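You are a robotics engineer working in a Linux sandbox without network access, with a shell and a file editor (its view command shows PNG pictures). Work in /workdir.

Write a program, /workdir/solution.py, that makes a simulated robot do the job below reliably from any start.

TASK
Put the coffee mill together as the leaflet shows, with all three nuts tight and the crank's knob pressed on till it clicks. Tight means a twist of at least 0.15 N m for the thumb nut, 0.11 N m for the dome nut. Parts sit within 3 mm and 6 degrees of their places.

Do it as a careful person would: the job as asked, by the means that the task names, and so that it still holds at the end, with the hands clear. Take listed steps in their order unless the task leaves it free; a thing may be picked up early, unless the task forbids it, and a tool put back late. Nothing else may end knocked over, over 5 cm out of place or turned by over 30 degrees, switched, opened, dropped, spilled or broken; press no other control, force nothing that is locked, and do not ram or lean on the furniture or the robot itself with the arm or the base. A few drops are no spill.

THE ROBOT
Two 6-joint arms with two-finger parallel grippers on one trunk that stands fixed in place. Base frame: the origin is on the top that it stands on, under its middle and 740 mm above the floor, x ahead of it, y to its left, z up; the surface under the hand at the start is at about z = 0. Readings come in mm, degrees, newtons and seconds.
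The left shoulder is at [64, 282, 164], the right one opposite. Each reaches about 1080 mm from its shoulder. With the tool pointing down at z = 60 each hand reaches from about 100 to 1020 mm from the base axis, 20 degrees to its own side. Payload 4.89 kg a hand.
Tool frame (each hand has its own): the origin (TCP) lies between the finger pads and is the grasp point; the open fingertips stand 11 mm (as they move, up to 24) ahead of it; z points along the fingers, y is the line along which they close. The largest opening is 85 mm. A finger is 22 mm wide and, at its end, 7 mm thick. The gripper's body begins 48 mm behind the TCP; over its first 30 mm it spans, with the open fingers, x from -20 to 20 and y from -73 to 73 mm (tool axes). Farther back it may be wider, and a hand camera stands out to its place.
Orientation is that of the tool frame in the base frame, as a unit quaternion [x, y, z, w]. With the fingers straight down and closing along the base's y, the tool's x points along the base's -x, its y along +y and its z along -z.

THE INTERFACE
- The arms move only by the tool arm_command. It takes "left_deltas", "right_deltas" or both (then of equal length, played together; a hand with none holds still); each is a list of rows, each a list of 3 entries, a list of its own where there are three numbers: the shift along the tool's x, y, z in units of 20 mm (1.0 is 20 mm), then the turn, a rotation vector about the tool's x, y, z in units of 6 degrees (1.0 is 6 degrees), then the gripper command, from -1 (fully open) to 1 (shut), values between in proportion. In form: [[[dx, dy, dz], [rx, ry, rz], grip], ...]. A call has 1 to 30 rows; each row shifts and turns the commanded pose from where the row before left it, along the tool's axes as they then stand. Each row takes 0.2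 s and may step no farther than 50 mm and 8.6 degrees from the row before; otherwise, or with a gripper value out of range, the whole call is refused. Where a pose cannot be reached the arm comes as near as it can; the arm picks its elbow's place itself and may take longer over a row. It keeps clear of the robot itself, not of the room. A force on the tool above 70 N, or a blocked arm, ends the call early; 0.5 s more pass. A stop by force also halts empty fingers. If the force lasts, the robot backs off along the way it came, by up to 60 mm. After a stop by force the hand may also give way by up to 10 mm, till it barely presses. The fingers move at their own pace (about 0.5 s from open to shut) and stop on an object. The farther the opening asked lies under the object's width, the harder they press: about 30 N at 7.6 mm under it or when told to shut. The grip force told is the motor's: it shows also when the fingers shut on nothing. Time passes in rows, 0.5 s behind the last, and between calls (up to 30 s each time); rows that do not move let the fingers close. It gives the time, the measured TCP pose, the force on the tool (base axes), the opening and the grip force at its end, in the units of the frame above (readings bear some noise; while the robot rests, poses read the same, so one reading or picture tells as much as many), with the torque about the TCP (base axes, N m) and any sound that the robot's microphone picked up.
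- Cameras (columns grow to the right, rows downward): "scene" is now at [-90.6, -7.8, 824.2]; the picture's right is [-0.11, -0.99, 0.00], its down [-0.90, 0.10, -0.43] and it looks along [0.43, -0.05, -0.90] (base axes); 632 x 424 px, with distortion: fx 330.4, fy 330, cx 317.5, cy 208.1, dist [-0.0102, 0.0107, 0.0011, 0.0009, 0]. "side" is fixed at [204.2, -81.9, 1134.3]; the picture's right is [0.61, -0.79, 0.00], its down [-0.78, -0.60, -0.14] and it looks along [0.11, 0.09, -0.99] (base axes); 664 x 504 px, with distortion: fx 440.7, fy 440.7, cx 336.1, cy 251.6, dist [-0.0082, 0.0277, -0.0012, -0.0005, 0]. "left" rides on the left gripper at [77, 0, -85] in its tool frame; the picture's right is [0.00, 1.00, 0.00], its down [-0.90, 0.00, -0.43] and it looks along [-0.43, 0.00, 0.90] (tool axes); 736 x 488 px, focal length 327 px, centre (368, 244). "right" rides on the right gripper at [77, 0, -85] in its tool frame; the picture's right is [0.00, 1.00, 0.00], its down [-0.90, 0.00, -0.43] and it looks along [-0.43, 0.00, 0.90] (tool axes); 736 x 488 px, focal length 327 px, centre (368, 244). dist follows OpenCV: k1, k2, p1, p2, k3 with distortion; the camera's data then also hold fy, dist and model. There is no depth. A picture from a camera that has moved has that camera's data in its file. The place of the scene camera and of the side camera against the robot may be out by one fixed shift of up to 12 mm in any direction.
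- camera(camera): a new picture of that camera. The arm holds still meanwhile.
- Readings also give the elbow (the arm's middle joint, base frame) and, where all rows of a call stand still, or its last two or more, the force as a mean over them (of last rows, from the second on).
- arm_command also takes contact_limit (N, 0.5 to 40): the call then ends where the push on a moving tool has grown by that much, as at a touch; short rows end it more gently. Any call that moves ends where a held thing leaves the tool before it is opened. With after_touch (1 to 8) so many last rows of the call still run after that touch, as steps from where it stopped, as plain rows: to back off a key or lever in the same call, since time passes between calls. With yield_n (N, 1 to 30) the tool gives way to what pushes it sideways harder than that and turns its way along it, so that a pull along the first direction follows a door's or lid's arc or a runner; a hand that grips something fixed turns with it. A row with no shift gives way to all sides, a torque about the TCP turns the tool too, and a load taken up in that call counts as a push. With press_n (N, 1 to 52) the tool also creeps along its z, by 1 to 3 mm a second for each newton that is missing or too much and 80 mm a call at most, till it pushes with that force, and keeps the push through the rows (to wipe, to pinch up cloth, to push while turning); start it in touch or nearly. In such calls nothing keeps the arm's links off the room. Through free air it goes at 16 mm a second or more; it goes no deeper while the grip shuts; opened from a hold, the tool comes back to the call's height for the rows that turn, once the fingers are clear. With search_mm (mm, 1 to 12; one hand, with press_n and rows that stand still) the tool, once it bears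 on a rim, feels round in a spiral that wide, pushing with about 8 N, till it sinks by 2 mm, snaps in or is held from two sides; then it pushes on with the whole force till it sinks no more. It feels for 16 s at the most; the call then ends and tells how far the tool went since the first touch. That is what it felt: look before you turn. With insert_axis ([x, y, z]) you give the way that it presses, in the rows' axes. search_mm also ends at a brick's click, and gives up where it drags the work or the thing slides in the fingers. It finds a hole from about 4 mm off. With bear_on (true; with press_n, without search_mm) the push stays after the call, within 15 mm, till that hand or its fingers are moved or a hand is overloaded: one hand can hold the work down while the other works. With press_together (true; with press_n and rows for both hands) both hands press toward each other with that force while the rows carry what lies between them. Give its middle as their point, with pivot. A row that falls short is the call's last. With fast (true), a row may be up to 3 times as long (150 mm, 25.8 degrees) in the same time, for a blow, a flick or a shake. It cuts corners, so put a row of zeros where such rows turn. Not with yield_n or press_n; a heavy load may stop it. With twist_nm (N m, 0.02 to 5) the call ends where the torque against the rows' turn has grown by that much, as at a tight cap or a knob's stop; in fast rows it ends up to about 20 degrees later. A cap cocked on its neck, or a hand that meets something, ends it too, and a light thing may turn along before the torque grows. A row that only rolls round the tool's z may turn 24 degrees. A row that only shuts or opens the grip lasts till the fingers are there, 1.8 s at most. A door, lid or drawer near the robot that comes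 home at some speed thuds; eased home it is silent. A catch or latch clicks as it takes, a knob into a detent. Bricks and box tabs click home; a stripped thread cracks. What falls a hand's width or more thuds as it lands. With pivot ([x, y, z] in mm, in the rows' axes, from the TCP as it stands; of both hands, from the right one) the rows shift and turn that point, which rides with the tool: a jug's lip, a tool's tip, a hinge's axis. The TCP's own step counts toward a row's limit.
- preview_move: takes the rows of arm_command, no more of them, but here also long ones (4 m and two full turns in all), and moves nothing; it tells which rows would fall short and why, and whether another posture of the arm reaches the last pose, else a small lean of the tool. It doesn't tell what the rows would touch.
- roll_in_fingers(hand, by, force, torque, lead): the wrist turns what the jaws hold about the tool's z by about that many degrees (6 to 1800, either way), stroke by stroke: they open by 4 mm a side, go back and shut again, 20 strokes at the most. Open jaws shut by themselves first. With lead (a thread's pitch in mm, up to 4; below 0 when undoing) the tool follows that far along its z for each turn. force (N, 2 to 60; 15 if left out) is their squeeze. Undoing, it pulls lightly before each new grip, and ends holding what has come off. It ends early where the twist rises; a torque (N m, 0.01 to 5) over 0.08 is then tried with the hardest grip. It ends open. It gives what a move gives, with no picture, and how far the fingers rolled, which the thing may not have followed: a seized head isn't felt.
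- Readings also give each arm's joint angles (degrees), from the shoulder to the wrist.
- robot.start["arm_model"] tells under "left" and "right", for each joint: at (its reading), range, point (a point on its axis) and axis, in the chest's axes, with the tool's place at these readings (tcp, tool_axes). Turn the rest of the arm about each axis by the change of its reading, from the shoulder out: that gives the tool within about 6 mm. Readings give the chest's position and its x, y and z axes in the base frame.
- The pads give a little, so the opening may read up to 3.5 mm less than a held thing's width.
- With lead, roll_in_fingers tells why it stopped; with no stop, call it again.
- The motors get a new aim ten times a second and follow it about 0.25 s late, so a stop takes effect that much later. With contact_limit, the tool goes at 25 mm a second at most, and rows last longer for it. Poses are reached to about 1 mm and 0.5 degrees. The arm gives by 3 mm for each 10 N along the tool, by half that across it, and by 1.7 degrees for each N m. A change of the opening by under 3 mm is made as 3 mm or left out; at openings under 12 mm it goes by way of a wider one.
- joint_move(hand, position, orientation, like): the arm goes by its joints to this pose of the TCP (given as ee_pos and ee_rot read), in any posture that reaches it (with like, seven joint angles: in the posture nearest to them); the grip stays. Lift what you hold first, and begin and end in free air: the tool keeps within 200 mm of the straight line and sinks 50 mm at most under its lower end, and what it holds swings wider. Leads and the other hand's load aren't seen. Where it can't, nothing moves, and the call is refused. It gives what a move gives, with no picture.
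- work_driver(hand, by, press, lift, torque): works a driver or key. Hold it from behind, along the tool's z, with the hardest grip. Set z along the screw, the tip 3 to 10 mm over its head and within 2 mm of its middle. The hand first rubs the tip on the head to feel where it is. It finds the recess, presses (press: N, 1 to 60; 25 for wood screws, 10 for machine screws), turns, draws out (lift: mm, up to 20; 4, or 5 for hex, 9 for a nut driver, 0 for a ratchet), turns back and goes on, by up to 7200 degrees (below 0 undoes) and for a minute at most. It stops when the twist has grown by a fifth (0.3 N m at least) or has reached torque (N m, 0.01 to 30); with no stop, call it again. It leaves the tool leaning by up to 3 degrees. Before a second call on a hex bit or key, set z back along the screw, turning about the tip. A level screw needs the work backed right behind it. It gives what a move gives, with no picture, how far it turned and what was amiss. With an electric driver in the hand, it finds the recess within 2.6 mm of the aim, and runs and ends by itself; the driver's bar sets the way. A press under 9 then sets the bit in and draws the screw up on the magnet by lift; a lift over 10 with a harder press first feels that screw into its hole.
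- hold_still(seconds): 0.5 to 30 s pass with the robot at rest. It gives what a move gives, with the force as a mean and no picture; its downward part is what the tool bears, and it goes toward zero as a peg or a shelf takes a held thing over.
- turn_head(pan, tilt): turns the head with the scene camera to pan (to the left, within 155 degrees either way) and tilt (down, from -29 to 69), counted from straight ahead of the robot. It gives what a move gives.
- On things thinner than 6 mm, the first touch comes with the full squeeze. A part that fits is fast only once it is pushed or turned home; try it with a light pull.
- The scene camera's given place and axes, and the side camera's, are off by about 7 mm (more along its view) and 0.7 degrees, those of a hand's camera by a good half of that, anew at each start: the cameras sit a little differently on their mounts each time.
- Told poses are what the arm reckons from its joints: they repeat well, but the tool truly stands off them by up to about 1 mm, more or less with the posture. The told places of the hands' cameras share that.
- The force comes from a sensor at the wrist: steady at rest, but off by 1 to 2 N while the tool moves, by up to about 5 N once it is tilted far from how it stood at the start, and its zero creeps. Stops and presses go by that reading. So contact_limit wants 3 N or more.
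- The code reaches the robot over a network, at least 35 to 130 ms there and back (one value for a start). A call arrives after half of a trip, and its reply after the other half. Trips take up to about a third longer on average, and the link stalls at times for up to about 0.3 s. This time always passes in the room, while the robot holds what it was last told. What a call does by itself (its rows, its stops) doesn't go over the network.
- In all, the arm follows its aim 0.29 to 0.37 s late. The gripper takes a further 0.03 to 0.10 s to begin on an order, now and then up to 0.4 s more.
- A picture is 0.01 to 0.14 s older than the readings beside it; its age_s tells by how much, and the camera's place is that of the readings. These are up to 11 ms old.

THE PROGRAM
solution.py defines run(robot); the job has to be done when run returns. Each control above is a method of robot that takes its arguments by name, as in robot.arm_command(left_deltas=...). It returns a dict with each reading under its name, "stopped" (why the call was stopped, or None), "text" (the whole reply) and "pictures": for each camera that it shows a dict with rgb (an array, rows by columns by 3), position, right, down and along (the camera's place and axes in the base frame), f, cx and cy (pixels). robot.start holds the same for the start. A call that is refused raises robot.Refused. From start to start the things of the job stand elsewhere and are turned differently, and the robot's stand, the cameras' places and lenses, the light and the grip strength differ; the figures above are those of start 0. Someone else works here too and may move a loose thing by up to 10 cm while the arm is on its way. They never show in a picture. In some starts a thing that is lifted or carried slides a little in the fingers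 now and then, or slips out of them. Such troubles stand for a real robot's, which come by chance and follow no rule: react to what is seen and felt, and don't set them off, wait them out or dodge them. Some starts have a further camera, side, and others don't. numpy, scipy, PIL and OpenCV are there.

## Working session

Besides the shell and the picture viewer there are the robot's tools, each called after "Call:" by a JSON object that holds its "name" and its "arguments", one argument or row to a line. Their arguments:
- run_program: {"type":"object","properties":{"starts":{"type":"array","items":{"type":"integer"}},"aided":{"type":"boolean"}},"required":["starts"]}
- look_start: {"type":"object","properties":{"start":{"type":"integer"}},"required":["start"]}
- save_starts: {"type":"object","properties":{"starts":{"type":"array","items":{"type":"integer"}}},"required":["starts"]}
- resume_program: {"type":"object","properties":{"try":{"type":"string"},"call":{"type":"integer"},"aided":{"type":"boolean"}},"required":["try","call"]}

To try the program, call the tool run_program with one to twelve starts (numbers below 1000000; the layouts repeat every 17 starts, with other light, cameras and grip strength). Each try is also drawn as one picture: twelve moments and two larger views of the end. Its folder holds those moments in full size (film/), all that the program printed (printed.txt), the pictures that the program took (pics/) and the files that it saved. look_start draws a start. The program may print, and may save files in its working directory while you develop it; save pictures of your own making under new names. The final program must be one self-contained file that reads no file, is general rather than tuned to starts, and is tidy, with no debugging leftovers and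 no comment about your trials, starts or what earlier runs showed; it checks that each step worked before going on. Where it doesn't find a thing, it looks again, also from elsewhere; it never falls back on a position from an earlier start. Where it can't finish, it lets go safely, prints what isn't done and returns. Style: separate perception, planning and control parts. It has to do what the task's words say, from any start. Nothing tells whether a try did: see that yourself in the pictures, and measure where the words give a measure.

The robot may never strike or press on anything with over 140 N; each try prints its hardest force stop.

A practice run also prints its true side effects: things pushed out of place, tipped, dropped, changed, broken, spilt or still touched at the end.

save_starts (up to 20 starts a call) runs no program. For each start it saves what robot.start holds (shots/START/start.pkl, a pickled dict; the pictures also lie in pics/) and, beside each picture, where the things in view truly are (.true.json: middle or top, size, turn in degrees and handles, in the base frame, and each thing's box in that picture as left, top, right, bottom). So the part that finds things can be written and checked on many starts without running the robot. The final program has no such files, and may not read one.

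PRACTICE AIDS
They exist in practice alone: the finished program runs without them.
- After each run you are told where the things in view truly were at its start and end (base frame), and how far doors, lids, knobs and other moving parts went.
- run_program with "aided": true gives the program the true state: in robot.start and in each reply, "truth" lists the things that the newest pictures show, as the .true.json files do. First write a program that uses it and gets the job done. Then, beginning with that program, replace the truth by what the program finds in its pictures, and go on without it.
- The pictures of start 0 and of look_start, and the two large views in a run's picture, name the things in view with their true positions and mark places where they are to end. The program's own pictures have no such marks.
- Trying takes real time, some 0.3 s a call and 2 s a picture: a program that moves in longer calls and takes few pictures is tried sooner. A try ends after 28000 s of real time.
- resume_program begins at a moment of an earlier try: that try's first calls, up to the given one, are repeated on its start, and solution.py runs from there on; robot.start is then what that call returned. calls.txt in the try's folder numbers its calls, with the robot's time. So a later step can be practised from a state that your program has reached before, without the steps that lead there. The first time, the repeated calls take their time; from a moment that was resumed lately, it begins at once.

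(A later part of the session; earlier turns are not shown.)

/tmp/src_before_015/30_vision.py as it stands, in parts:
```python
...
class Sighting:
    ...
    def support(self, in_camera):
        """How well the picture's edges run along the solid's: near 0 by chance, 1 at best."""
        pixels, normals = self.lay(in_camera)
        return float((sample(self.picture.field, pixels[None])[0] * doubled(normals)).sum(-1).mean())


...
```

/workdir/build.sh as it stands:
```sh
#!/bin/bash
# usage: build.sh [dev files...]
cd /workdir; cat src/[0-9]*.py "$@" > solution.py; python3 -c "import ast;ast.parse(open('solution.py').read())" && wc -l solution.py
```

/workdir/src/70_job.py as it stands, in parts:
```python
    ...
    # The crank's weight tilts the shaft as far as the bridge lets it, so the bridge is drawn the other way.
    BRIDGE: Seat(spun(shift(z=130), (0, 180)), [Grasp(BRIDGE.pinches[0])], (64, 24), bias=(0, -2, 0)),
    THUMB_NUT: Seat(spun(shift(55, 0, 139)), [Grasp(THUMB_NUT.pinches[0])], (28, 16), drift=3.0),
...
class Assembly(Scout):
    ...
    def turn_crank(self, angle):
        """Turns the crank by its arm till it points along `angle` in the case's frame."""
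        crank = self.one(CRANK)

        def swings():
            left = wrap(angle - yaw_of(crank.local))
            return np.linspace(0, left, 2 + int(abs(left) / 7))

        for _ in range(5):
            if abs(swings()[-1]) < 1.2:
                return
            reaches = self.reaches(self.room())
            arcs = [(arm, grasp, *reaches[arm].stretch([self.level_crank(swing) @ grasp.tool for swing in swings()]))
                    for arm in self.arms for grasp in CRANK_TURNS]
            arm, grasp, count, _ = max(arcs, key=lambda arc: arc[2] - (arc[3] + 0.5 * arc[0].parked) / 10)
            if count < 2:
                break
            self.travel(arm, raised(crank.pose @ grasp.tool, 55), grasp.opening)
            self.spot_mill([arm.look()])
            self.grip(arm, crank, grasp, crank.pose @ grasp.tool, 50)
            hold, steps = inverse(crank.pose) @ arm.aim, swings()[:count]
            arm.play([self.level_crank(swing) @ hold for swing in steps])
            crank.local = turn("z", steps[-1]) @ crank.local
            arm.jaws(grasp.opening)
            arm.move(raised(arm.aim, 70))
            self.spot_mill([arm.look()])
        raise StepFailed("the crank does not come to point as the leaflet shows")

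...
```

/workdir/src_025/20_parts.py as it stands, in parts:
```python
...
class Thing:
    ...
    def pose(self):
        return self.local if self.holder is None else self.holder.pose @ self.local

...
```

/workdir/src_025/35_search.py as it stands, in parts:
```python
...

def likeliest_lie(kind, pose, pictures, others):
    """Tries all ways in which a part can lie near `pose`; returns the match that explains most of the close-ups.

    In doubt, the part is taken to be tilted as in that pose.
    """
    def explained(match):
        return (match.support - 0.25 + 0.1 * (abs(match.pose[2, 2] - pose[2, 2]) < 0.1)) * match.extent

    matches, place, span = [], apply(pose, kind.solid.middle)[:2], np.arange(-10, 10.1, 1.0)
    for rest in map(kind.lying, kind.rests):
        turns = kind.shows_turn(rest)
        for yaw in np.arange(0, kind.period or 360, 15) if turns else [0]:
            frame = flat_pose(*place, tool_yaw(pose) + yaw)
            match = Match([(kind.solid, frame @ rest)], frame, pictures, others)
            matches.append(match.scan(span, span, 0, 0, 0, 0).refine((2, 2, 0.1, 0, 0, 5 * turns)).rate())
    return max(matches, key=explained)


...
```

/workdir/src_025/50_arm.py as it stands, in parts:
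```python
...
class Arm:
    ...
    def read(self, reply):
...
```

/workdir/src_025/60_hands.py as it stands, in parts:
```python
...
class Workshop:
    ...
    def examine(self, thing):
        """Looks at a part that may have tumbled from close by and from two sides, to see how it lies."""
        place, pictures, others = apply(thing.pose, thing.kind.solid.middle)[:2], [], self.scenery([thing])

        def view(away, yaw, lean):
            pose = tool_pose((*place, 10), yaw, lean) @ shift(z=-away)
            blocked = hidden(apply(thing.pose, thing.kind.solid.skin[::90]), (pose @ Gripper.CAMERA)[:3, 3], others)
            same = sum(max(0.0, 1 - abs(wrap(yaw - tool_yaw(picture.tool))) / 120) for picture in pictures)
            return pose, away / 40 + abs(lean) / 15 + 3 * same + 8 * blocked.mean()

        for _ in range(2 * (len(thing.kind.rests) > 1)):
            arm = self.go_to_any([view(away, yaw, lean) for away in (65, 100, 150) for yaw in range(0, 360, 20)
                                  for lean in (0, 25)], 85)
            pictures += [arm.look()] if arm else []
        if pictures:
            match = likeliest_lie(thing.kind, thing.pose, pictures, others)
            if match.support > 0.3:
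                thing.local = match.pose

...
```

```bash
cd /workdir; cat src/20_parts.py; cat dev/lie.py dev/lie2.py; cat dev/end025.py dev/end026.py
```

```text
# =============================================================================
# The mill's parts
# =============================================================================


class Pinch:
    """A place where the pads can take a part.

    They close across `width` there and touch along a band that rises by `height` from `point`.
    `spin` turns the closing line about the part's axis, `slant` tips it.
    """

    def __init__(self, point, width, height, spin=0.0, slant=0.0, slack=18.0, cost=0.0):
        self.frame = tool_pose(point, spin) @ turn("x", slant)
        self.width, self.height, self.opening, self.cost = width, height, min(width + slack, 85.0), cost

    def turned(self):
        """The same pinch with the hand the other way round."""
        other = copy.copy(self)
        other.frame = self.frame @ turn("z", 180)
        return other


class Grasp:
    """A pinch taken with the tool leaning; the fingertips' middle lies `aside` and `ahead` of the band's foot."""

    def __init__(self, pinch, lean=0.0, aside=0.0, ahead=0.0):
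        self.width, self.opening = pinch.width, pinch.opening
        self.tool = pinch.frame @ turn("y", -lean) @ shift(aside, 0, ahead - Gripper.tip(pinch.width))
        band = apply(inverse(self.tool) @ pinch.frame, np.linspace([0, 0, 0], [0, 0, -pinch.height], 30))
        held = (np.abs(band[:, 0]) < 9) & (band[:, 2] < Gripper.tip(pinch.width) + 0.01)
        self.touch = pinch.height * held.mean()
        self.middle = band[held].mean(axis=0) if held.any() else None
        self.cost = pinch.cost + abs(lean) / 30 + abs(aside) / 20 + 8 / (self.touch + 0.01) + abs(ahead) / 50
        self.corners = apply(self.tool, [(x, 0, Gripper.tip(pinch.width)) for x in (-11, 11)])

    def suits(self, pose):
        """Whether the tool points down, and the fingertips keep off the table, with the part in this pose."""
        return pose[2, :3] @ self.tool[:3, 2] < -0.5 and apply(pose, self.corners)[:, 2].min() > 1.0


class Kind:
    """A sort of part: its shape, how it can lie on the table and where it can be taken.

    `period` is the turn about its axis after which it looks the same, 0 if it is round.
    `rests` are its poses on the table other than upright, as (height of its origin, tilt about the axis `tips`).
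    `tint` is its colour against the table's: logarithms of the ratios of lightness, redness and blueness.
    A `shiny` part takes on the colours round it; a `wobbly` one is more likely to lie on its side than to stand.
    """

    def __init__(self, name, tint, solid, period, pinches, rests=(), tips="y", shiny=False, wobbly=False):
        self.name, self.tint, self.solid, self.period, self.pinches = name, tint, solid, period, pinches
        self.rests = [np.eye(4)] + [shift(z=height) @ turn(tips, tilt) for height, tilt in rests]
        self.shiny, self.usual_rest = shiny, self.rests[wobbly]
        self.spins = [turn("z", angle) for angle in np.arange(0, 360, period or 15)]

    def shows_turn(self, pose):
        """Whether it looks different when it is turned on the table as it lies in this pose."""
        return bool(self.period) or abs(pose[2, 2]) < 0.95

    def spins_in(self, pose):
        """The turns about its axis that leave it as it lies, with the pinches level."""
        return self.spins if abs(pose[2, 2]) > 0.95 else self.spins[::12]

    def rests_toward(self, pose):
        """The rests between upright and the one it has in `pose`, upright first."""
        up = slice(0 if self.period else 2, 3)
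        steps = int(np.argmin([np.linalg.norm(rest[2, up] - pose[2, up]) for rest in self.rests]))
        return self.rests[:steps + 1] + self.rests[:1] * (steps == 0)

    def leaves_room(self, grasp):
        """Whether the open hand touches the part nowhere."""
        palm = Gripper.fingers(grasp.opening)[-1]
        return (self.solid.distance(apply(grasp.tool, Gripper.skin(round(grasp.opening)))).min() >= 0
                and palm.distance(apply(inverse(grasp.tool), self.solid.skin[::3])).min() > 3)

    def lying(self, rest):
        """The pose `rest`, shifted so that the part's middle is over the origin."""
        return shift(*-apply(rest, self.solid.middle)[:2]) @ rest

    def grasps(self):
        """All grasps that hold it well enough to move it about, best first."""
        pinches = self.pinches + [pinch.turned() for pinch in self.pinches if self.period]
        leans = [0, 12, 24, 34, 45, 56] + [70, 90, 110, 128, 135, 156, 180] * (len(self.rests) > 1)
        grasps = set()
        for pinch, lean in itertools.product(pinches, leans + [-lean for lean in leans if lean % 180]):
            choice = [Grasp(pinch, lean, aside, ahead) for aside in ((0, -5, 5, -8, 8) if lean else (0,))
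                      for ahead in ((13, 9, 6.5, 4, 2.5, 0, -2, -4, -6) if lean else (0,))]
            choice = sorted((grasp for grasp in choice if grasp.touch > 3), key=lambda grasp: grasp.cost)
            clear = functools.cache(self.leaves_room)
            for rests in itertools.combinations_with_replacement(self.rests, 2):
                fitting = (g for g in choice if all(any(g.suits(r @ s) for s in self.spins[::12]) for r in rests))
                grasps.update(itertools.islice(filter(clear, fitting), 2))
        return sorted(grasps, key=lambda grasp: (grasp.cost, *grasp.tool.ravel()))


def bored(profile, bore, spacing=1.0, smooth=()):
    """A turned part with a straight bore right through it."""
    return Solid([Turned(profile, smooth=smooth)], [Turned([(0, bore), (profile[-1][0], bore)])], spacing=spacing)


def endwise(length, radius):
    """The pinches from end to end of a turned part that lies on its side; its ends are flat within `radius`."""
    pinch = Pinch((radius, 0, length / 2), length, 2 * radius, 90, 90, cost=2)
    return [pinch, pinch.turned()]


CASE = Kind("case", (-0.5, 0.07, 0.12), Solid(
    [Block((-66, -66, 75.5), (66, 66, 86.5)), Block((-65.2, -65.2, 0), (65.2, 65.2, 15)),
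     Block((-58, -58, 15), (58, 58, 75.5))]
    + [Turned([(86.5, 5.5), (130, 5.5), (130, 3), (147, 3), (148, 2)], x, smooth=(3,)) for x in (-55, 55)],
    [Turned([(40, 20), (79.5, 20), (79.5, 27.7), (86.5, 27.7)]), Block((-48, -58, 15), (48, 50, 56))],
    [Turned([(61, 12), (63, 12), (63, 2.9), (68, 2.9), (70, 1)])]),
    360, [Pinch((0, side * 41.3, 72.5), 49.3, 14, slack=16) for side in (-1, 1)])

DRAWER = Kind("drawer", (-0.45, 0.02, 0.0), Solid(
    [Block((-51.4, -45, 0), (51.4, -40, 44.5)), Block((-46.7, -40, 0), (46.7, 64.3, 39)),
     Turned([(0, 3.5), (10.8, 3.5), (10.8, 8.7), (20, 8.7)], pose=shift(0, -45, 23.5) @ turn("x", 90))],
    [Block((-42, -36.2, 4), (42, 55, 39))]),
    360, [Pinch((side * 44.35, y, 16), 4.7, 23, 90, slack=20) for y in (-12, 15, 36) for side in (-1, 1)])

SHAFT = Kind("burr shaft", (-0.3, -0.04, 0.05), Solid(
    [Turned([(0, 17.1), (1, 17.1), (27.6, 8.1), (27.6, 6), (96, 6)]),
     Turned([(96, 3), (115, 3), (116.5, 2)], smooth=(1,))], spacing=1.5),
    0, [Pinch((0, 0, 72), 12, 24, slack=22), Pinch((0, 0, 36), 12, 24, slack=22)], [(17.1, 97.0)], shiny=True)

SQUARE = Solid([Block((-3.8, -3.8, 96), (3.8, 3.8, 106.5))], spacing=0.6)

RING = Kind("ring burr", (-0.55, -0.11, 0.19), Solid(
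    [Turned([(0, 27.1), (19.5, 27.1)])], [Turned([(0, 12), (6, 12), (19.5, 22.1)])], spacing=1.5),
    0, [Pinch((0, 0, 3), 54.2, 16.5)], [(27.1, 90), (19.5, 180)])

HOPPER = Kind("hopper", (-0.7, 0.31, -0.11), Solid(
    [Turned([(0, 28.6), (8, 28.6), (22.6, 41.6), (39.5, 46.6)], smooth=(2,))],
    [Turned([(0, 26), (8, 26), (22.6, 39), (39.5, 44.1)], smooth=(2,))], spacing=2),
    0, [Pinch((0, side * 40.4, 25), 3.9, 15, slant=side * 16.5) for side in (1, -1)] + [Pinch((0, 0, 0), 57.2, 8)],
    [(24.8, 60), (34.8, 75), (39.5, 180)])

BRIDGE = Kind("bridge", (-0.7, -0.14, 0.23), Solid(
    [Block((-66.7, -11.8, 0), (66.7, 11.8, 9))],
    [Turned([(0, radius), (9, radius)], x) for x, radius in ((0, 6.5), (-55, 3.8), (55, 3.8))], spacing=1.5),
    180, [Pinch((x, 0, 1.5), 23.6, 7.5) for x in (0, 25, -25)])

THUMB_NUT = Kind("thumb nut", (-0.1, 0.0, -0.33), bored([(0, 7), (4, 7), (4, 11.6), (14, 11.15)], 3.3),
                 0, [Pinch((0, 0, 3), 23.4, 11), *endwise(14, 7)], [(11.6, 90), (14, 180)])

BUSH = Kind("bush", (0.22, -0.13, 0.18), bored([(0, 12), (9, 12)], 6.4),
            0, [Pinch((0, 0, 1.5), 24, 7.5)], [(8.5, 45), (12, 90)])

WHEEL = Kind("setting wheel", (-0.6, 0.55, 0.15), bored([(0, 20.6), (8, 20.6)], 6.4, 1.5),
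             0, [Pinch((0, 0, 1.5), 41, 6.5)], [(20.6, 90)], shiny=True)

CRANK = Kind("crank", (-0.64, -0.12, 0.21), Solid(
    [Turned([(0, 12), (12, 12)]), Block((0, -6.4, 1.2), (85, 6.4, 8.5)),
     Turned([(0, 10), (10, 10), (10, 4), (24.5, 4), (26, 2.5)], 85, smooth=(3,))],
    [Block((-4.15, -4.15, 0), (4.15, 4.15, 12))], spacing=1.2),
    360, [Pinch((x, 0, 1.5), 12.8, 7, slack=20) for x in (27, 42, 58)]
    + [Pinch((85, 0, 11.5), 8, 13, spin, cost=2) for spin in (0, 45, 90, 135)], [(12, 90), (12, -90)], "x")

DOME_NUT = Kind("dome nut", (-0.3, -0.03, 0.1), Solid(
    [Turned([(0, 12.6), (11, 12.6), (14.4, 11.4), (17.4, 8.7), (19.3, 4.7), (20, 0)], smooth=(1, 2, 3, 4))],
    [Turned([(0, 4.3), (1, 3.3), (10, 3.3)])], spacing=1),
    0, [Pinch((0, 0, 1.5), 25.5, 9.5), *endwise(20, 4)],
    [(12.6, 88), (15.2, 106), (19, 141), (20, 180)], shiny=True)

KNOB = Kind("knob", (-0.15, 0.04, -0.09), Solid(
    [Turned([(0, 11.4), (17.2, 11.4), (22.8, 15.5), (31.6, 15.8), (38.5, 12.8), (40.7, 7), (42, 0)], smooth=(2, 3, 5))],
    [Turned([(0, 5.3), (18, 5.3)])], spacing=1.2),
    0, [Pinch((0, 0, 18), 31.6, 15), *endwise(42, 9)], [(11.2, 79.5), (42, 180)], wobbly=True)

KINDS = [CASE, DRAWER, HOPPER, RING, BRIDGE, CRANK, WHEEL, BUSH, THUMB_NUT, THUMB_NUT, SHAFT, KNOB, DOME_NUT]


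class Thing:
    """One part and where it is: its pose is `local` in the frame of its `holder` (a hand, another part or none)."""

    def __init__(self, kind, pose):
        self.kind, self.holder, self.local = kind, None, pose
        self.astray, self.misses, self.slides = False, [], 0

    @property
    def pose(self):
        return self.local if self.holder is None else self.holder.pose @ self.local

    def hand_to(self, holder, pose=None):
        pose = self.pose if pose is None else pose
        self.holder, self.local = holder, pose if holder is None else inverse(holder.pose) @ pose

    def lose(self):
        """Notes that it is somewhere on the table round its last place, and has to be found again."""
        if self.holder is None:
            self.misses.append(self.pose[:2, 3])
        self.hand_to(None, raised(self.pose, -apply(self.pose, self.kind.solid.skin)[:, 2].min()))
        self.astray = True

    @property
    def footing(self):
        """The level frame on the table under it."""
        return flat_pose(*self.pose[:2, 3], tool_yaw(self.pose))

    @property
    def upright(self):
        return self.pose[2, 2] > 0.95
import sys
args=sys.argv[1:]; __name__='m'
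exec(open('dev/ev.py').read())
def table(run,st,calls,name):
    E=load_events(run,st); es=[E[c] for c in calls]; pics=[picture(e) for e in es]
    items=placed(es[0],'before'); kind=K[name]
    me=[P for k,P,h in items if k is kind][0]; others=[(k.solid,P) for k,P,h in items if k is not kind]
    place=apply(me,kind.solid.middle)[:2]; span=np.arange(-10,10.1,1.0); out=[]
    for rest in map(kind.lying,kind.rests):
        turns=kind.shows_turn(rest); ms=[]
        for yaw in np.arange(0,kind.period or 360,15) if turns else [0]:
            frame=flat_pose(*place,yaw); m=Match([(kind.solid,frame@rest)],frame,pics,others)
            ms.append(m.scan(span,span,0,0,0,0).refine((2,2,0.1,0,0,5*turns)).rate())
        m=max(ms,key=lambda m:(m.support-0.25)*m.extent); out.append(m)
    print(run,st,calls,name,'prior up %.2f'%me[2,2],' | '.join('%.2f/%.2f*%d=%.0f'%(m.support,m.merit,m.extent,(m.support-.25)*m.extent) for m in out))
    return pics,out,kind,others
if args:
    ims=[]
    for a in args:
        run,st,c1,c2,name=a.split(':'); pics,out,kind,others=table(run,st,[int(c1),int(c2)],name)
        for p in pics:
            for m in out[:2]:
                u=p.pixels(apply(m.pose,kind.solid.middle)); ims.append(draw(p,[(kind.solid,m.pose)],5,(max(0,u[0]-45),max(0,u[1]-45),90,90)))
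    sheet(ims,4,450,450,'v/e.png')
import sys
__name__='m'
exec(open('dev/ev.py').read())
import re
for st in (52,56,57,33):
    L=open(f'runs/024_start{st}/log.txt').read().split('\n'); E=load_events('024',st)
    for i,l in enumerate(L):
        m=re.match(r'\[(\d+) \d+s\]\s+FIND (.*?) \(',l)
        if m and int(m[1])>60:
            calls=[int(re.match(r'\[(\d+)',x)[1]) for x in L[i+1:i+14] if 'camera' in x][:2]
            es=[E[c] for c in calls]; pics=[picture(e) for e in es]; items=placed(es[0],'before'); kind=K[m[2]]
            me=[P for k,P,h in items if k is kind][0]; others=[(k.solid,P) for k,P,h in items if k is not kind]
            r=likeliest_lie(kind,me,pics,others); print(st,calls,m[2],'prior %.2f -> %.2f sup %.2f'%(me[2,2],r.pose[2,2],r.support),flush=True)
import numpy as np
N='case drawer shaft ring hopper bridge bush wheel crank nut1 nut2 dome knob'.split()
D={
63:"301 22 74 108;319 29 37 108;301 22 121 0;301 21 90 0;302 22 107 0;301 22 134 108;301 22 143 0;301 22 152 0;261 9 171 -162;318 -30 146 0;283 74 146 0;300 22 180 0;220 -4 189 0",
64:"297 -50 74 167;300 -31 37 167;297 -50 121 0;296 -50 90 0;297 -49 107 0;297 -50 134 167;297 -50 143 0;297 -50 152 0;287 -91 171 -103;350 -62 146 0;243 -37 146 0;297 -51 180 0;277 -133 188 0",
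65:"271 45 74 19;278 27 37 19;270 46 121 0;271 46 90 0;271 45 107 0;270 45 134 -161;270 46 143 0;270 46 152 0;257 86 170 109;219 27 146 0;323 64 146 0;270 47 180 0;243 127 188 0",
66:"345 -77 74 -78;325 -81 37 -78;344 -77 121 0;344 -77 90 0;345 -76 107 0;344 -77 135 -78;345 -77 143 0;345 -77 152 0;386 -68 171 12;356 -131 146 0;333 -23 146 0;345 -77 180 0;428 -59 188 0",
67:"262 -46 74 180;261 -27 37 180;262 -47 121 0;262 -46 90 0;262 -46 107 0;262 -46 134 0;262 -47 143 0;262 -47 152 0;262 -89 170 -90;207 -46 146 0;317 -47 146 0;262 -48 180 0;261 -133 188 0",
68:"346 16 74 -123;330 26 37 -123;347 16 121 0;346 16 90 0;345 16 107 0;347 16 134 57;347 15 143 0;347 15 152 0;382 -8 170 -34;376 63 146 0;317 -30 146 0;348 15 180 0;419 -32 187 0",
69:"327 -71 74 -87;307 -71 37 -87;327 -71 121 0;326 -71 90 0;327 -71 107 0;326 -71 134 -87;327 -71 143 0;327 -71 152 0;368 -68 171 4;330 -126 146 0;324 -16 146 0;327 -71 180 0;412 -65 188 0",
70:"342 -22 74 -117;325 -13 37 -117;343 -22 121 0;343 -21 90 0;343 -22 107 0;343 -21 134 63;343 -22 143 0;344 -22 152 0;381 -41 170 -27;317 -71 146 0;367 27 146 0;344 -22 180 0;420 -62 187 0",
71:"344 45 74 -89;324 45 37 -89;345 45 121 0;343 45 90 0;344 45 107 0;344 45 135 -89;345 45 144 0;345 45 152 0;387 45 170 0;343 100 146 0;345 -10 146 0;346 45 180 0;431 45 187 0",
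72:"227 -105 74 113;244 -97 37 113;227 -106 121 0;227 -105 90 0;227 -104 107 0;227 -105 134 113;227 -106 143 0;227 -106 152 0;188 -123 171 -156;249 -156 146 0;205 -55 146 0;226 -106 180 0;148 -140 188 0",
73:"340 1 74 31;350 -16 37 31;340 1 121 0;340 0 90 0;341 0 107 0;339 0 134 31;340 1 143 0;340 1 152 0;318 37 170 121;388 29 146 0;293 -27 146 0;339 2 180 0;296 75 188 0",
74:"410 20 74 -71;392 13 37 -71;410 21 121 0;410 20 90 0;410 21 107 0;410 20 134 -71;410 20 143 0;410 21 152 0;450 34 171 19;428 -32 146 0;392 72 146 0;411 21 180 0;492 49 188 0"}
NOM=dict(drawer=(0,-19.4,37),shaft=(0,0,121),ring=(0,0,90),hopper=(0,0,107),bridge=(0,0,134.5),bush=(0,0,143.5),wheel=(0,0,152),crank=(0,41.5,171),nut1=(55,0,146),nut2=(55,0,146),dome=(0,0,180),knob=(0,85,189))
def report(D):
  for s,t in D.items():
    P=dict(zip(N,(np.array(r.split(),float) for r in t.split(';')))); a=np.radians(P['case'][3]); R=np.array([[np.cos(a),np.sin(a),0],[-np.sin(a),np.cos(a),0],[0,0,1]])
    L={k:R@(P[k][:3]-P['case'][:3]*[1,1,0]) for k in N[1:]}
    for k in('nut1','nut2'): L[k][0]=abs(L[k][0])
    E={k:L[k]-NOM[k] for k in L}; w=lambda x,p=360:(x+p/2)%p-p/2
    print(s,' '.join('%s %.1f'%(k,np.linalg.norm(e)) for k,e in E.items()),'| knob',E['knob'].round(1),'on crank %.1f'%np.linalg.norm(E['knob']-E['crank']),'| yaw drawer %d bridge %d crank %d'%(w(P['drawer'][3]-P['case'][3]),w(P['bridge'][3]-P['case'][3],180),w(P['crank'][3]-P['case'][3]-90)))
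if __name__=='__main__': report(D)
exec(open('dev/end025.py').read().replace("if __name__=='__main__': report(D)",""))
report({
67:"201 -21 74 81;220 -25 37 81;201 -21 121 0;201 -21 90 0;201 -21 107 0;202 -21 134 -99;202 -21 143 0;202 -21 152 0;160 -14 171 170;193 -76 146 0;210 33 146 0;201 -21 180 0;117 -6 188 0",
68:"343 16 74 -121;326 25 37 -121;344 16 121 0;344 15 90 0;344 16 107 0;343 16 134 59;344 15 143 0;344 15 152 0;380 -6 170 -31;315 -31 146 0;371 63 146 0;345 15 180 0;418 -29 187 0",
70:"341 -23 74 -124;324 -12 37 -124;340 -23 121 0;340 -23 90 0;339 -23 107 0;339 -23 134 56;340 -23 143 0;340 -23 152 0;375 -46 171 -34;371 23 146 0;310 -68 146 0;340 -23 180 0;411 -70 189 0",
71:"353 47 74 -97;334 50 37 -97;354 47 121 0;354 47 90 0;354 47 107 0;353 46 134 -97;354 47 143 0;354 47 152 0;396 42 170 -6;347 -8 146 0;360 102 146 0;355 47 180 0;439 37 188 0",
65:"275 36 74 12;279 17 37 12;275 36 121 0;276 36 90 0;276 36 107 0;276 36 134 -168;276 36 143 0;275 36 152 0;266 77 171 103;329 48 146 0;222 24 146 0;275 37 180 0;256 120 188 0",
74:"409 19 74 -78;391 14 37 -78;409 18 121 0;409 18 90 0;408 18 107 0;409 18 134 -78;409 18 143 0;409 18 152 0;450 27 171 12;398 72 146 0;421 -35 146 0;410 18 180 0;493 36 189 0",
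72:"220 -106 74 122;237 -96 37 122;220 -106 121 0;220 -106 90 0;220 -105 107 0;220 -105 134 122;220 -106 143 0;220 -106 152 0;185 -128 171 -148;191 -59 146 0;249 -153 146 0;219 -106 180 0;148 -152 188 0",
73:"337 0 74 32;348 -17 37 32;337 0 121 0;337 -1 90 0;337 -1 107 0;338 -1 134 32;337 0 143 0;337 0 152 0;316 36 171 121;384 29 146 0;290 -29 146 0;337 0 180 0;294 73 189 0"})
```

```bash
cd /workdir; python3 - <<'E'
import re
def sub(f,a,b):
    s=open(f).read(); assert s.count(a)==1,(f,a,s.count(a)); open(f,'w').write(s.replace(a,b))
sub('src/35_search.py','''def likeliest_lie(kind, pose, pictures, others):
    """Tries all ways in which a part can lie near `pose`; returns the match that explains most of the close-ups.

    In doubt, the part is taken to be tilted as in that pose.
    """
    def explained(match):
        return (match.support - 0.25 + 0.1 * (abs(match.pose[2, 2] - pose[2, 2]) < 0.1)) * match.extent
''','''def likeliest_lie(kind, pose, pictures, others, trust=0.0):
    """Tries all ways in which a part can lie near `pose`; returns the match that explains most of the close-ups.

    A match that is tilted like that pose gets `trust` added to its support.
    """
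    def explained(match):
        return (match.support - 0.25 + trust * (abs(match.pose[2, 2] - pose[2, 2]) < 0.1)) * match.extent
''')
sub('src/60_hands.py','''            match = likeliest_lie(thing.kind, thing.pose, pictures, others)
''','''            trust = 0.0 if thing.fallen or len(thing.misses) > 1 else 0.1
            match = likeliest_lie(thing.kind, thing.pose, pictures, others, trust)
''')
sub('src/20_parts.py','''        self.astray, self.misses, self.slides = False, [], 0
''','''        self.astray, self.fallen, self.misses, self.slides = False, False, [], 0
''')
sub('src/20_parts.py','''            self.misses.append(self.pose[:2, 3])
''','''            self.misses.append(self.pose[:2, 3])
        else:
            self.fallen = True
''')
sub('src/70_job.py','bias=(0, -2, 0)','bias=(0, -3, 0)')
sub('src/70_job.py','''        for _ in range(5):
            if abs(swings()[-1]) < 1.2:
                return
''','''        for allowed in (0.7, 0.7, 1.0, 1.2, 1.5, 2.0):
            if abs(swings()[-1]) < allowed:
                return
''')
E
cat src/50_arm.py; cat src/00_head.py | head -40; cat dev/bridge.py
```

```text
# =============================================================================
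# Control
# =============================================================================


class Arm:
    """One arm: sends its commands and keeps track of where it was told to be."""
    STROKE = 312.0

    def __init__(self, robot, hand):
        self.robot, self.hand = robot, hand
        self.kinematics, self.mount = Kinematics(robot.start, hand), Mount()
        self.berths = [tool_pose((420, -y * self.kinematics.side, 380)) for y in range(320, 461, 35)]
        self.parking, self.sounds = self.berths[0], []
        self.read(robot.start)
        self.aim, self.opening = self.pose, 85.0
        self.grasp, self.taken, self.imprint = None, None, None

    def read(self, reply):
        reading = {key[len(self.hand) + 1:]: value for key, value in reply.items() if key.startswith(self.hand)}
        self.pose = shift(*reading["ee_pos"])
        self.pose[:3, :3] = Rotation.from_quat(reading["ee_rot"]).as_matrix()
        self.force = np.array(reading["contact_force"])
        self.gap, self.joints = reading["finger_gap"], np.delete(reading["joint angles"], 2)
        self.stopped, self.text = reply.get("stopped"), reply.get("text", "")
        self.sounds += [line for line in self.text.splitlines() if line.startswith("heard")]

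    @property
    def parked(self):
        return np.linalg.norm(self.aim[:3, 3] - self.parking[:3, 3]) < 10

    @property
    def wound(self):
        """How far the wrist is rolled from its middle, in the sense that tightens a nut."""
        return self.kinematics.side * self.joints[5]

    def heard(self, *words):
        return any(word in sound for word in words for sound in self.sounds)

    def send(self, control, **arguments):
        try:
            self.read(getattr(self.robot, control)(**arguments))
        except self.robot.Refused as refusal:
            self.aim = self.pose
            raise StepFailed(f"the robot refused a command: {refusal}") from refusal

    def play(self, poses, **options):
        """Runs the tool through these poses; tells whether it got to the last."""
        for first in range(0, len(poses), 30):
            rows = []
            for pose in poses[first:first + 30]:
                step, self.aim = untwist(inverse(self.aim) @ pose).round(6), pose
                rows.append([list(step[:3] / 20), list(step[3:] / 6), float(1 - self.opening / 42.5)])
            self.send("arm_command", **{self.hand + "_deltas": rows}, **options)
            if not (self.stopped or options or self.on_aim(1 + np.abs(rows[-1][:2]).max())):
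                self.send("hold_still", seconds=0.7)
            if self.stopped or not self.on_aim(1 + np.abs(rows[-1][:2]).max()):
                self.aim = self.pose
                return False
        return True

    def on_aim(self, slack):
        miss = untwist(inverse(self.aim) @ self.pose)
        return np.linalg.norm(miss[:3]) < 3.5 * slack and np.linalg.norm(miss[3:]) < 2.5 * slack

    def move(self, *poses):
        stops = [self.aim, *poses]
        return self.play([pose for a, b in zip(stops, stops[1:]) for pose in between(a, b)] + stops[-1:])

    def feel(self, *poses, force=5.0, step=5.0):
        """Moves slowly through the poses and stops at a touch; tells whether it got to the last.

        The tool rests a little off its aim; the same offset is taken out of the new aims.
        """
        lag = np.clip(self.aim[:3, 3] - self.pose[:3, 3], -1.2, 1.2)
        stops = [self.aim] + [shift(*lag) @ pose for pose in poses]
        return self.play([pose for a, b in zip(stops, stops[1:]) for pose in between(a, b, step)], contact_limit=force)

    def press(self, force, poses=None, **options):
        """Pushes straight down, standing still otherwise or going through the poses."""
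        axis = [float(value) for value in -self.aim[2, :3]]
        self.play(poses or [self.aim] * 3, press_n=force, insert_axis=axis, **options)
        self.aim = self.pose

    def weigh(self):
        """The downward pull on the tool at rest."""
        self.send("hold_still", seconds=1.0)
        return -self.force[2]

    def jaws(self, opening):
        self.opening = float(np.clip(opening, 0, 85))
        self.play([self.aim])

    def spin(self, degrees, opening, first=None, **options):
        """Sets the jaws, goes to the pose `first` if one is given, and rolls the wrist."""
        self.opening, start = opening, self.aim if first is None else first
        angles = np.linspace(0, degrees, 2 + int(abs(degrees) / 23.9))
        return self.play([self.aim] + [start @ turn("z", angle) for angle in angles], **options)

    def roll(self, degrees, **options):
        self.send("roll_in_fingers", hand=self.hand, by=degrees, **options)
        self.aim, self.opening = self.pose, float(np.clip(self.gap, 0, 85))

    def look(self):
        picture = Picture(self.robot.camera(camera=self.hand)["pictures"][self.hand], self.mount, self.gap)
        self.pose = picture.tool
        return picture
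"""Assembles the coffee mill, step by step as its leaflet shows.

The file has five sections: geometry (poses and solids), the mill's parts (shapes
and grasps), perception (finding and measuring things in pictures), planning
(reach, clearance, choice of grasps) and control (arm commands and the assembly
steps).  Lengths are in mm, angles in degrees, forces in N; poses are 4 x 4
matrices in the robot's base frame.
"""
import contextlib
import copy
import functools
import itertools
import typing

import cv2
import numpy as np
from scipy import ndimage
from scipy.optimize import least_squares
from scipy.spatial.transform import Rotation

HANDS = ("left", "right")


class StepFailed(Exception):
    """A step did not work out; the message says what was seen or felt."""


# =============================================================================
# Geometry
# =============================================================================


def shift(x=0.0, y=0.0, z=0.0):
    pose = np.eye(4)
    pose[:3, 3] = x, y, z
    return pose


def turn(axis, degrees):
    c, s = np.cos(np.radians(degrees)), np.sin(np.radians(degrees))
# bridge.py run start... : the bridge's offset on the case in each picture after it was set on
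import sys
args=sys.argv[1:]; __name__='m'
exec(open('dev/ev.py').read())
import re
for st in args[1:]:
    E=load_events(args[0],st); marks={int(m[1]):m[2] for m in re.finditer(r'\[(\d+) \d+s\] CHECKPOINT (\w+)',open(f'runs/{args[0]}_start{st}/log.txt').read())}
    rows={}
    for c,e in E.items():
        if 'after' not in e or not any(n=='bridge' and h=='case' for n,h,l in e['after']): continue
        items=placed(e); p=picture(e); case=[P for k,P,h in items if k is CASE][0]
        if np.linalg.norm(p.pose[:3,3]-case[:3,3]-[0,0,135])>260: continue
        def fit(kind,spread):
            me=[P for k,P,h in items if k is kind][0]
            return Match([(kind.solid,me)],case@shift(z=me[2,3]),[p],[(k.solid,P) for k,P,h in items if k is not kind]).refine(spread,(4,3,2,1.5)).rate()
        a=fit(CASE,(2,2,.1,0,0,1)); b=fit(BRIDGE,(2,2,.1,0,0,1))
        if min(a.share,b.share)<0.25 or b.support<0.5: continue
        d=inverse(a.pose)@b.pose; stage=max([k for k in marks if k<c]); rows.setdefault(marks[stage],[]).append((*d[:2,3],wrap(yaw_of(d),180)))
    print(st,' | '.join('%s n%d (%.2f %.2f %.2f)'%(k,len(v),*np.median(v,0)) for k,v in rows.items()),flush=True)
```

```bash
cd /workdir; ./build.sh dev/hooks.py dev/exp7.py; cat src/[0-9]*.py dev/hooks.py dev/exp7.py > /tmp/devbuild.py; (time P=0 timeout 500 python3 dev/monte.py only 2) 2>&1 | tail -8
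```

```text
2619 solution.py
2 2 ok retries 0 33

real	0m33.215s
user	0m44.101s
sys	0m0.279s
```

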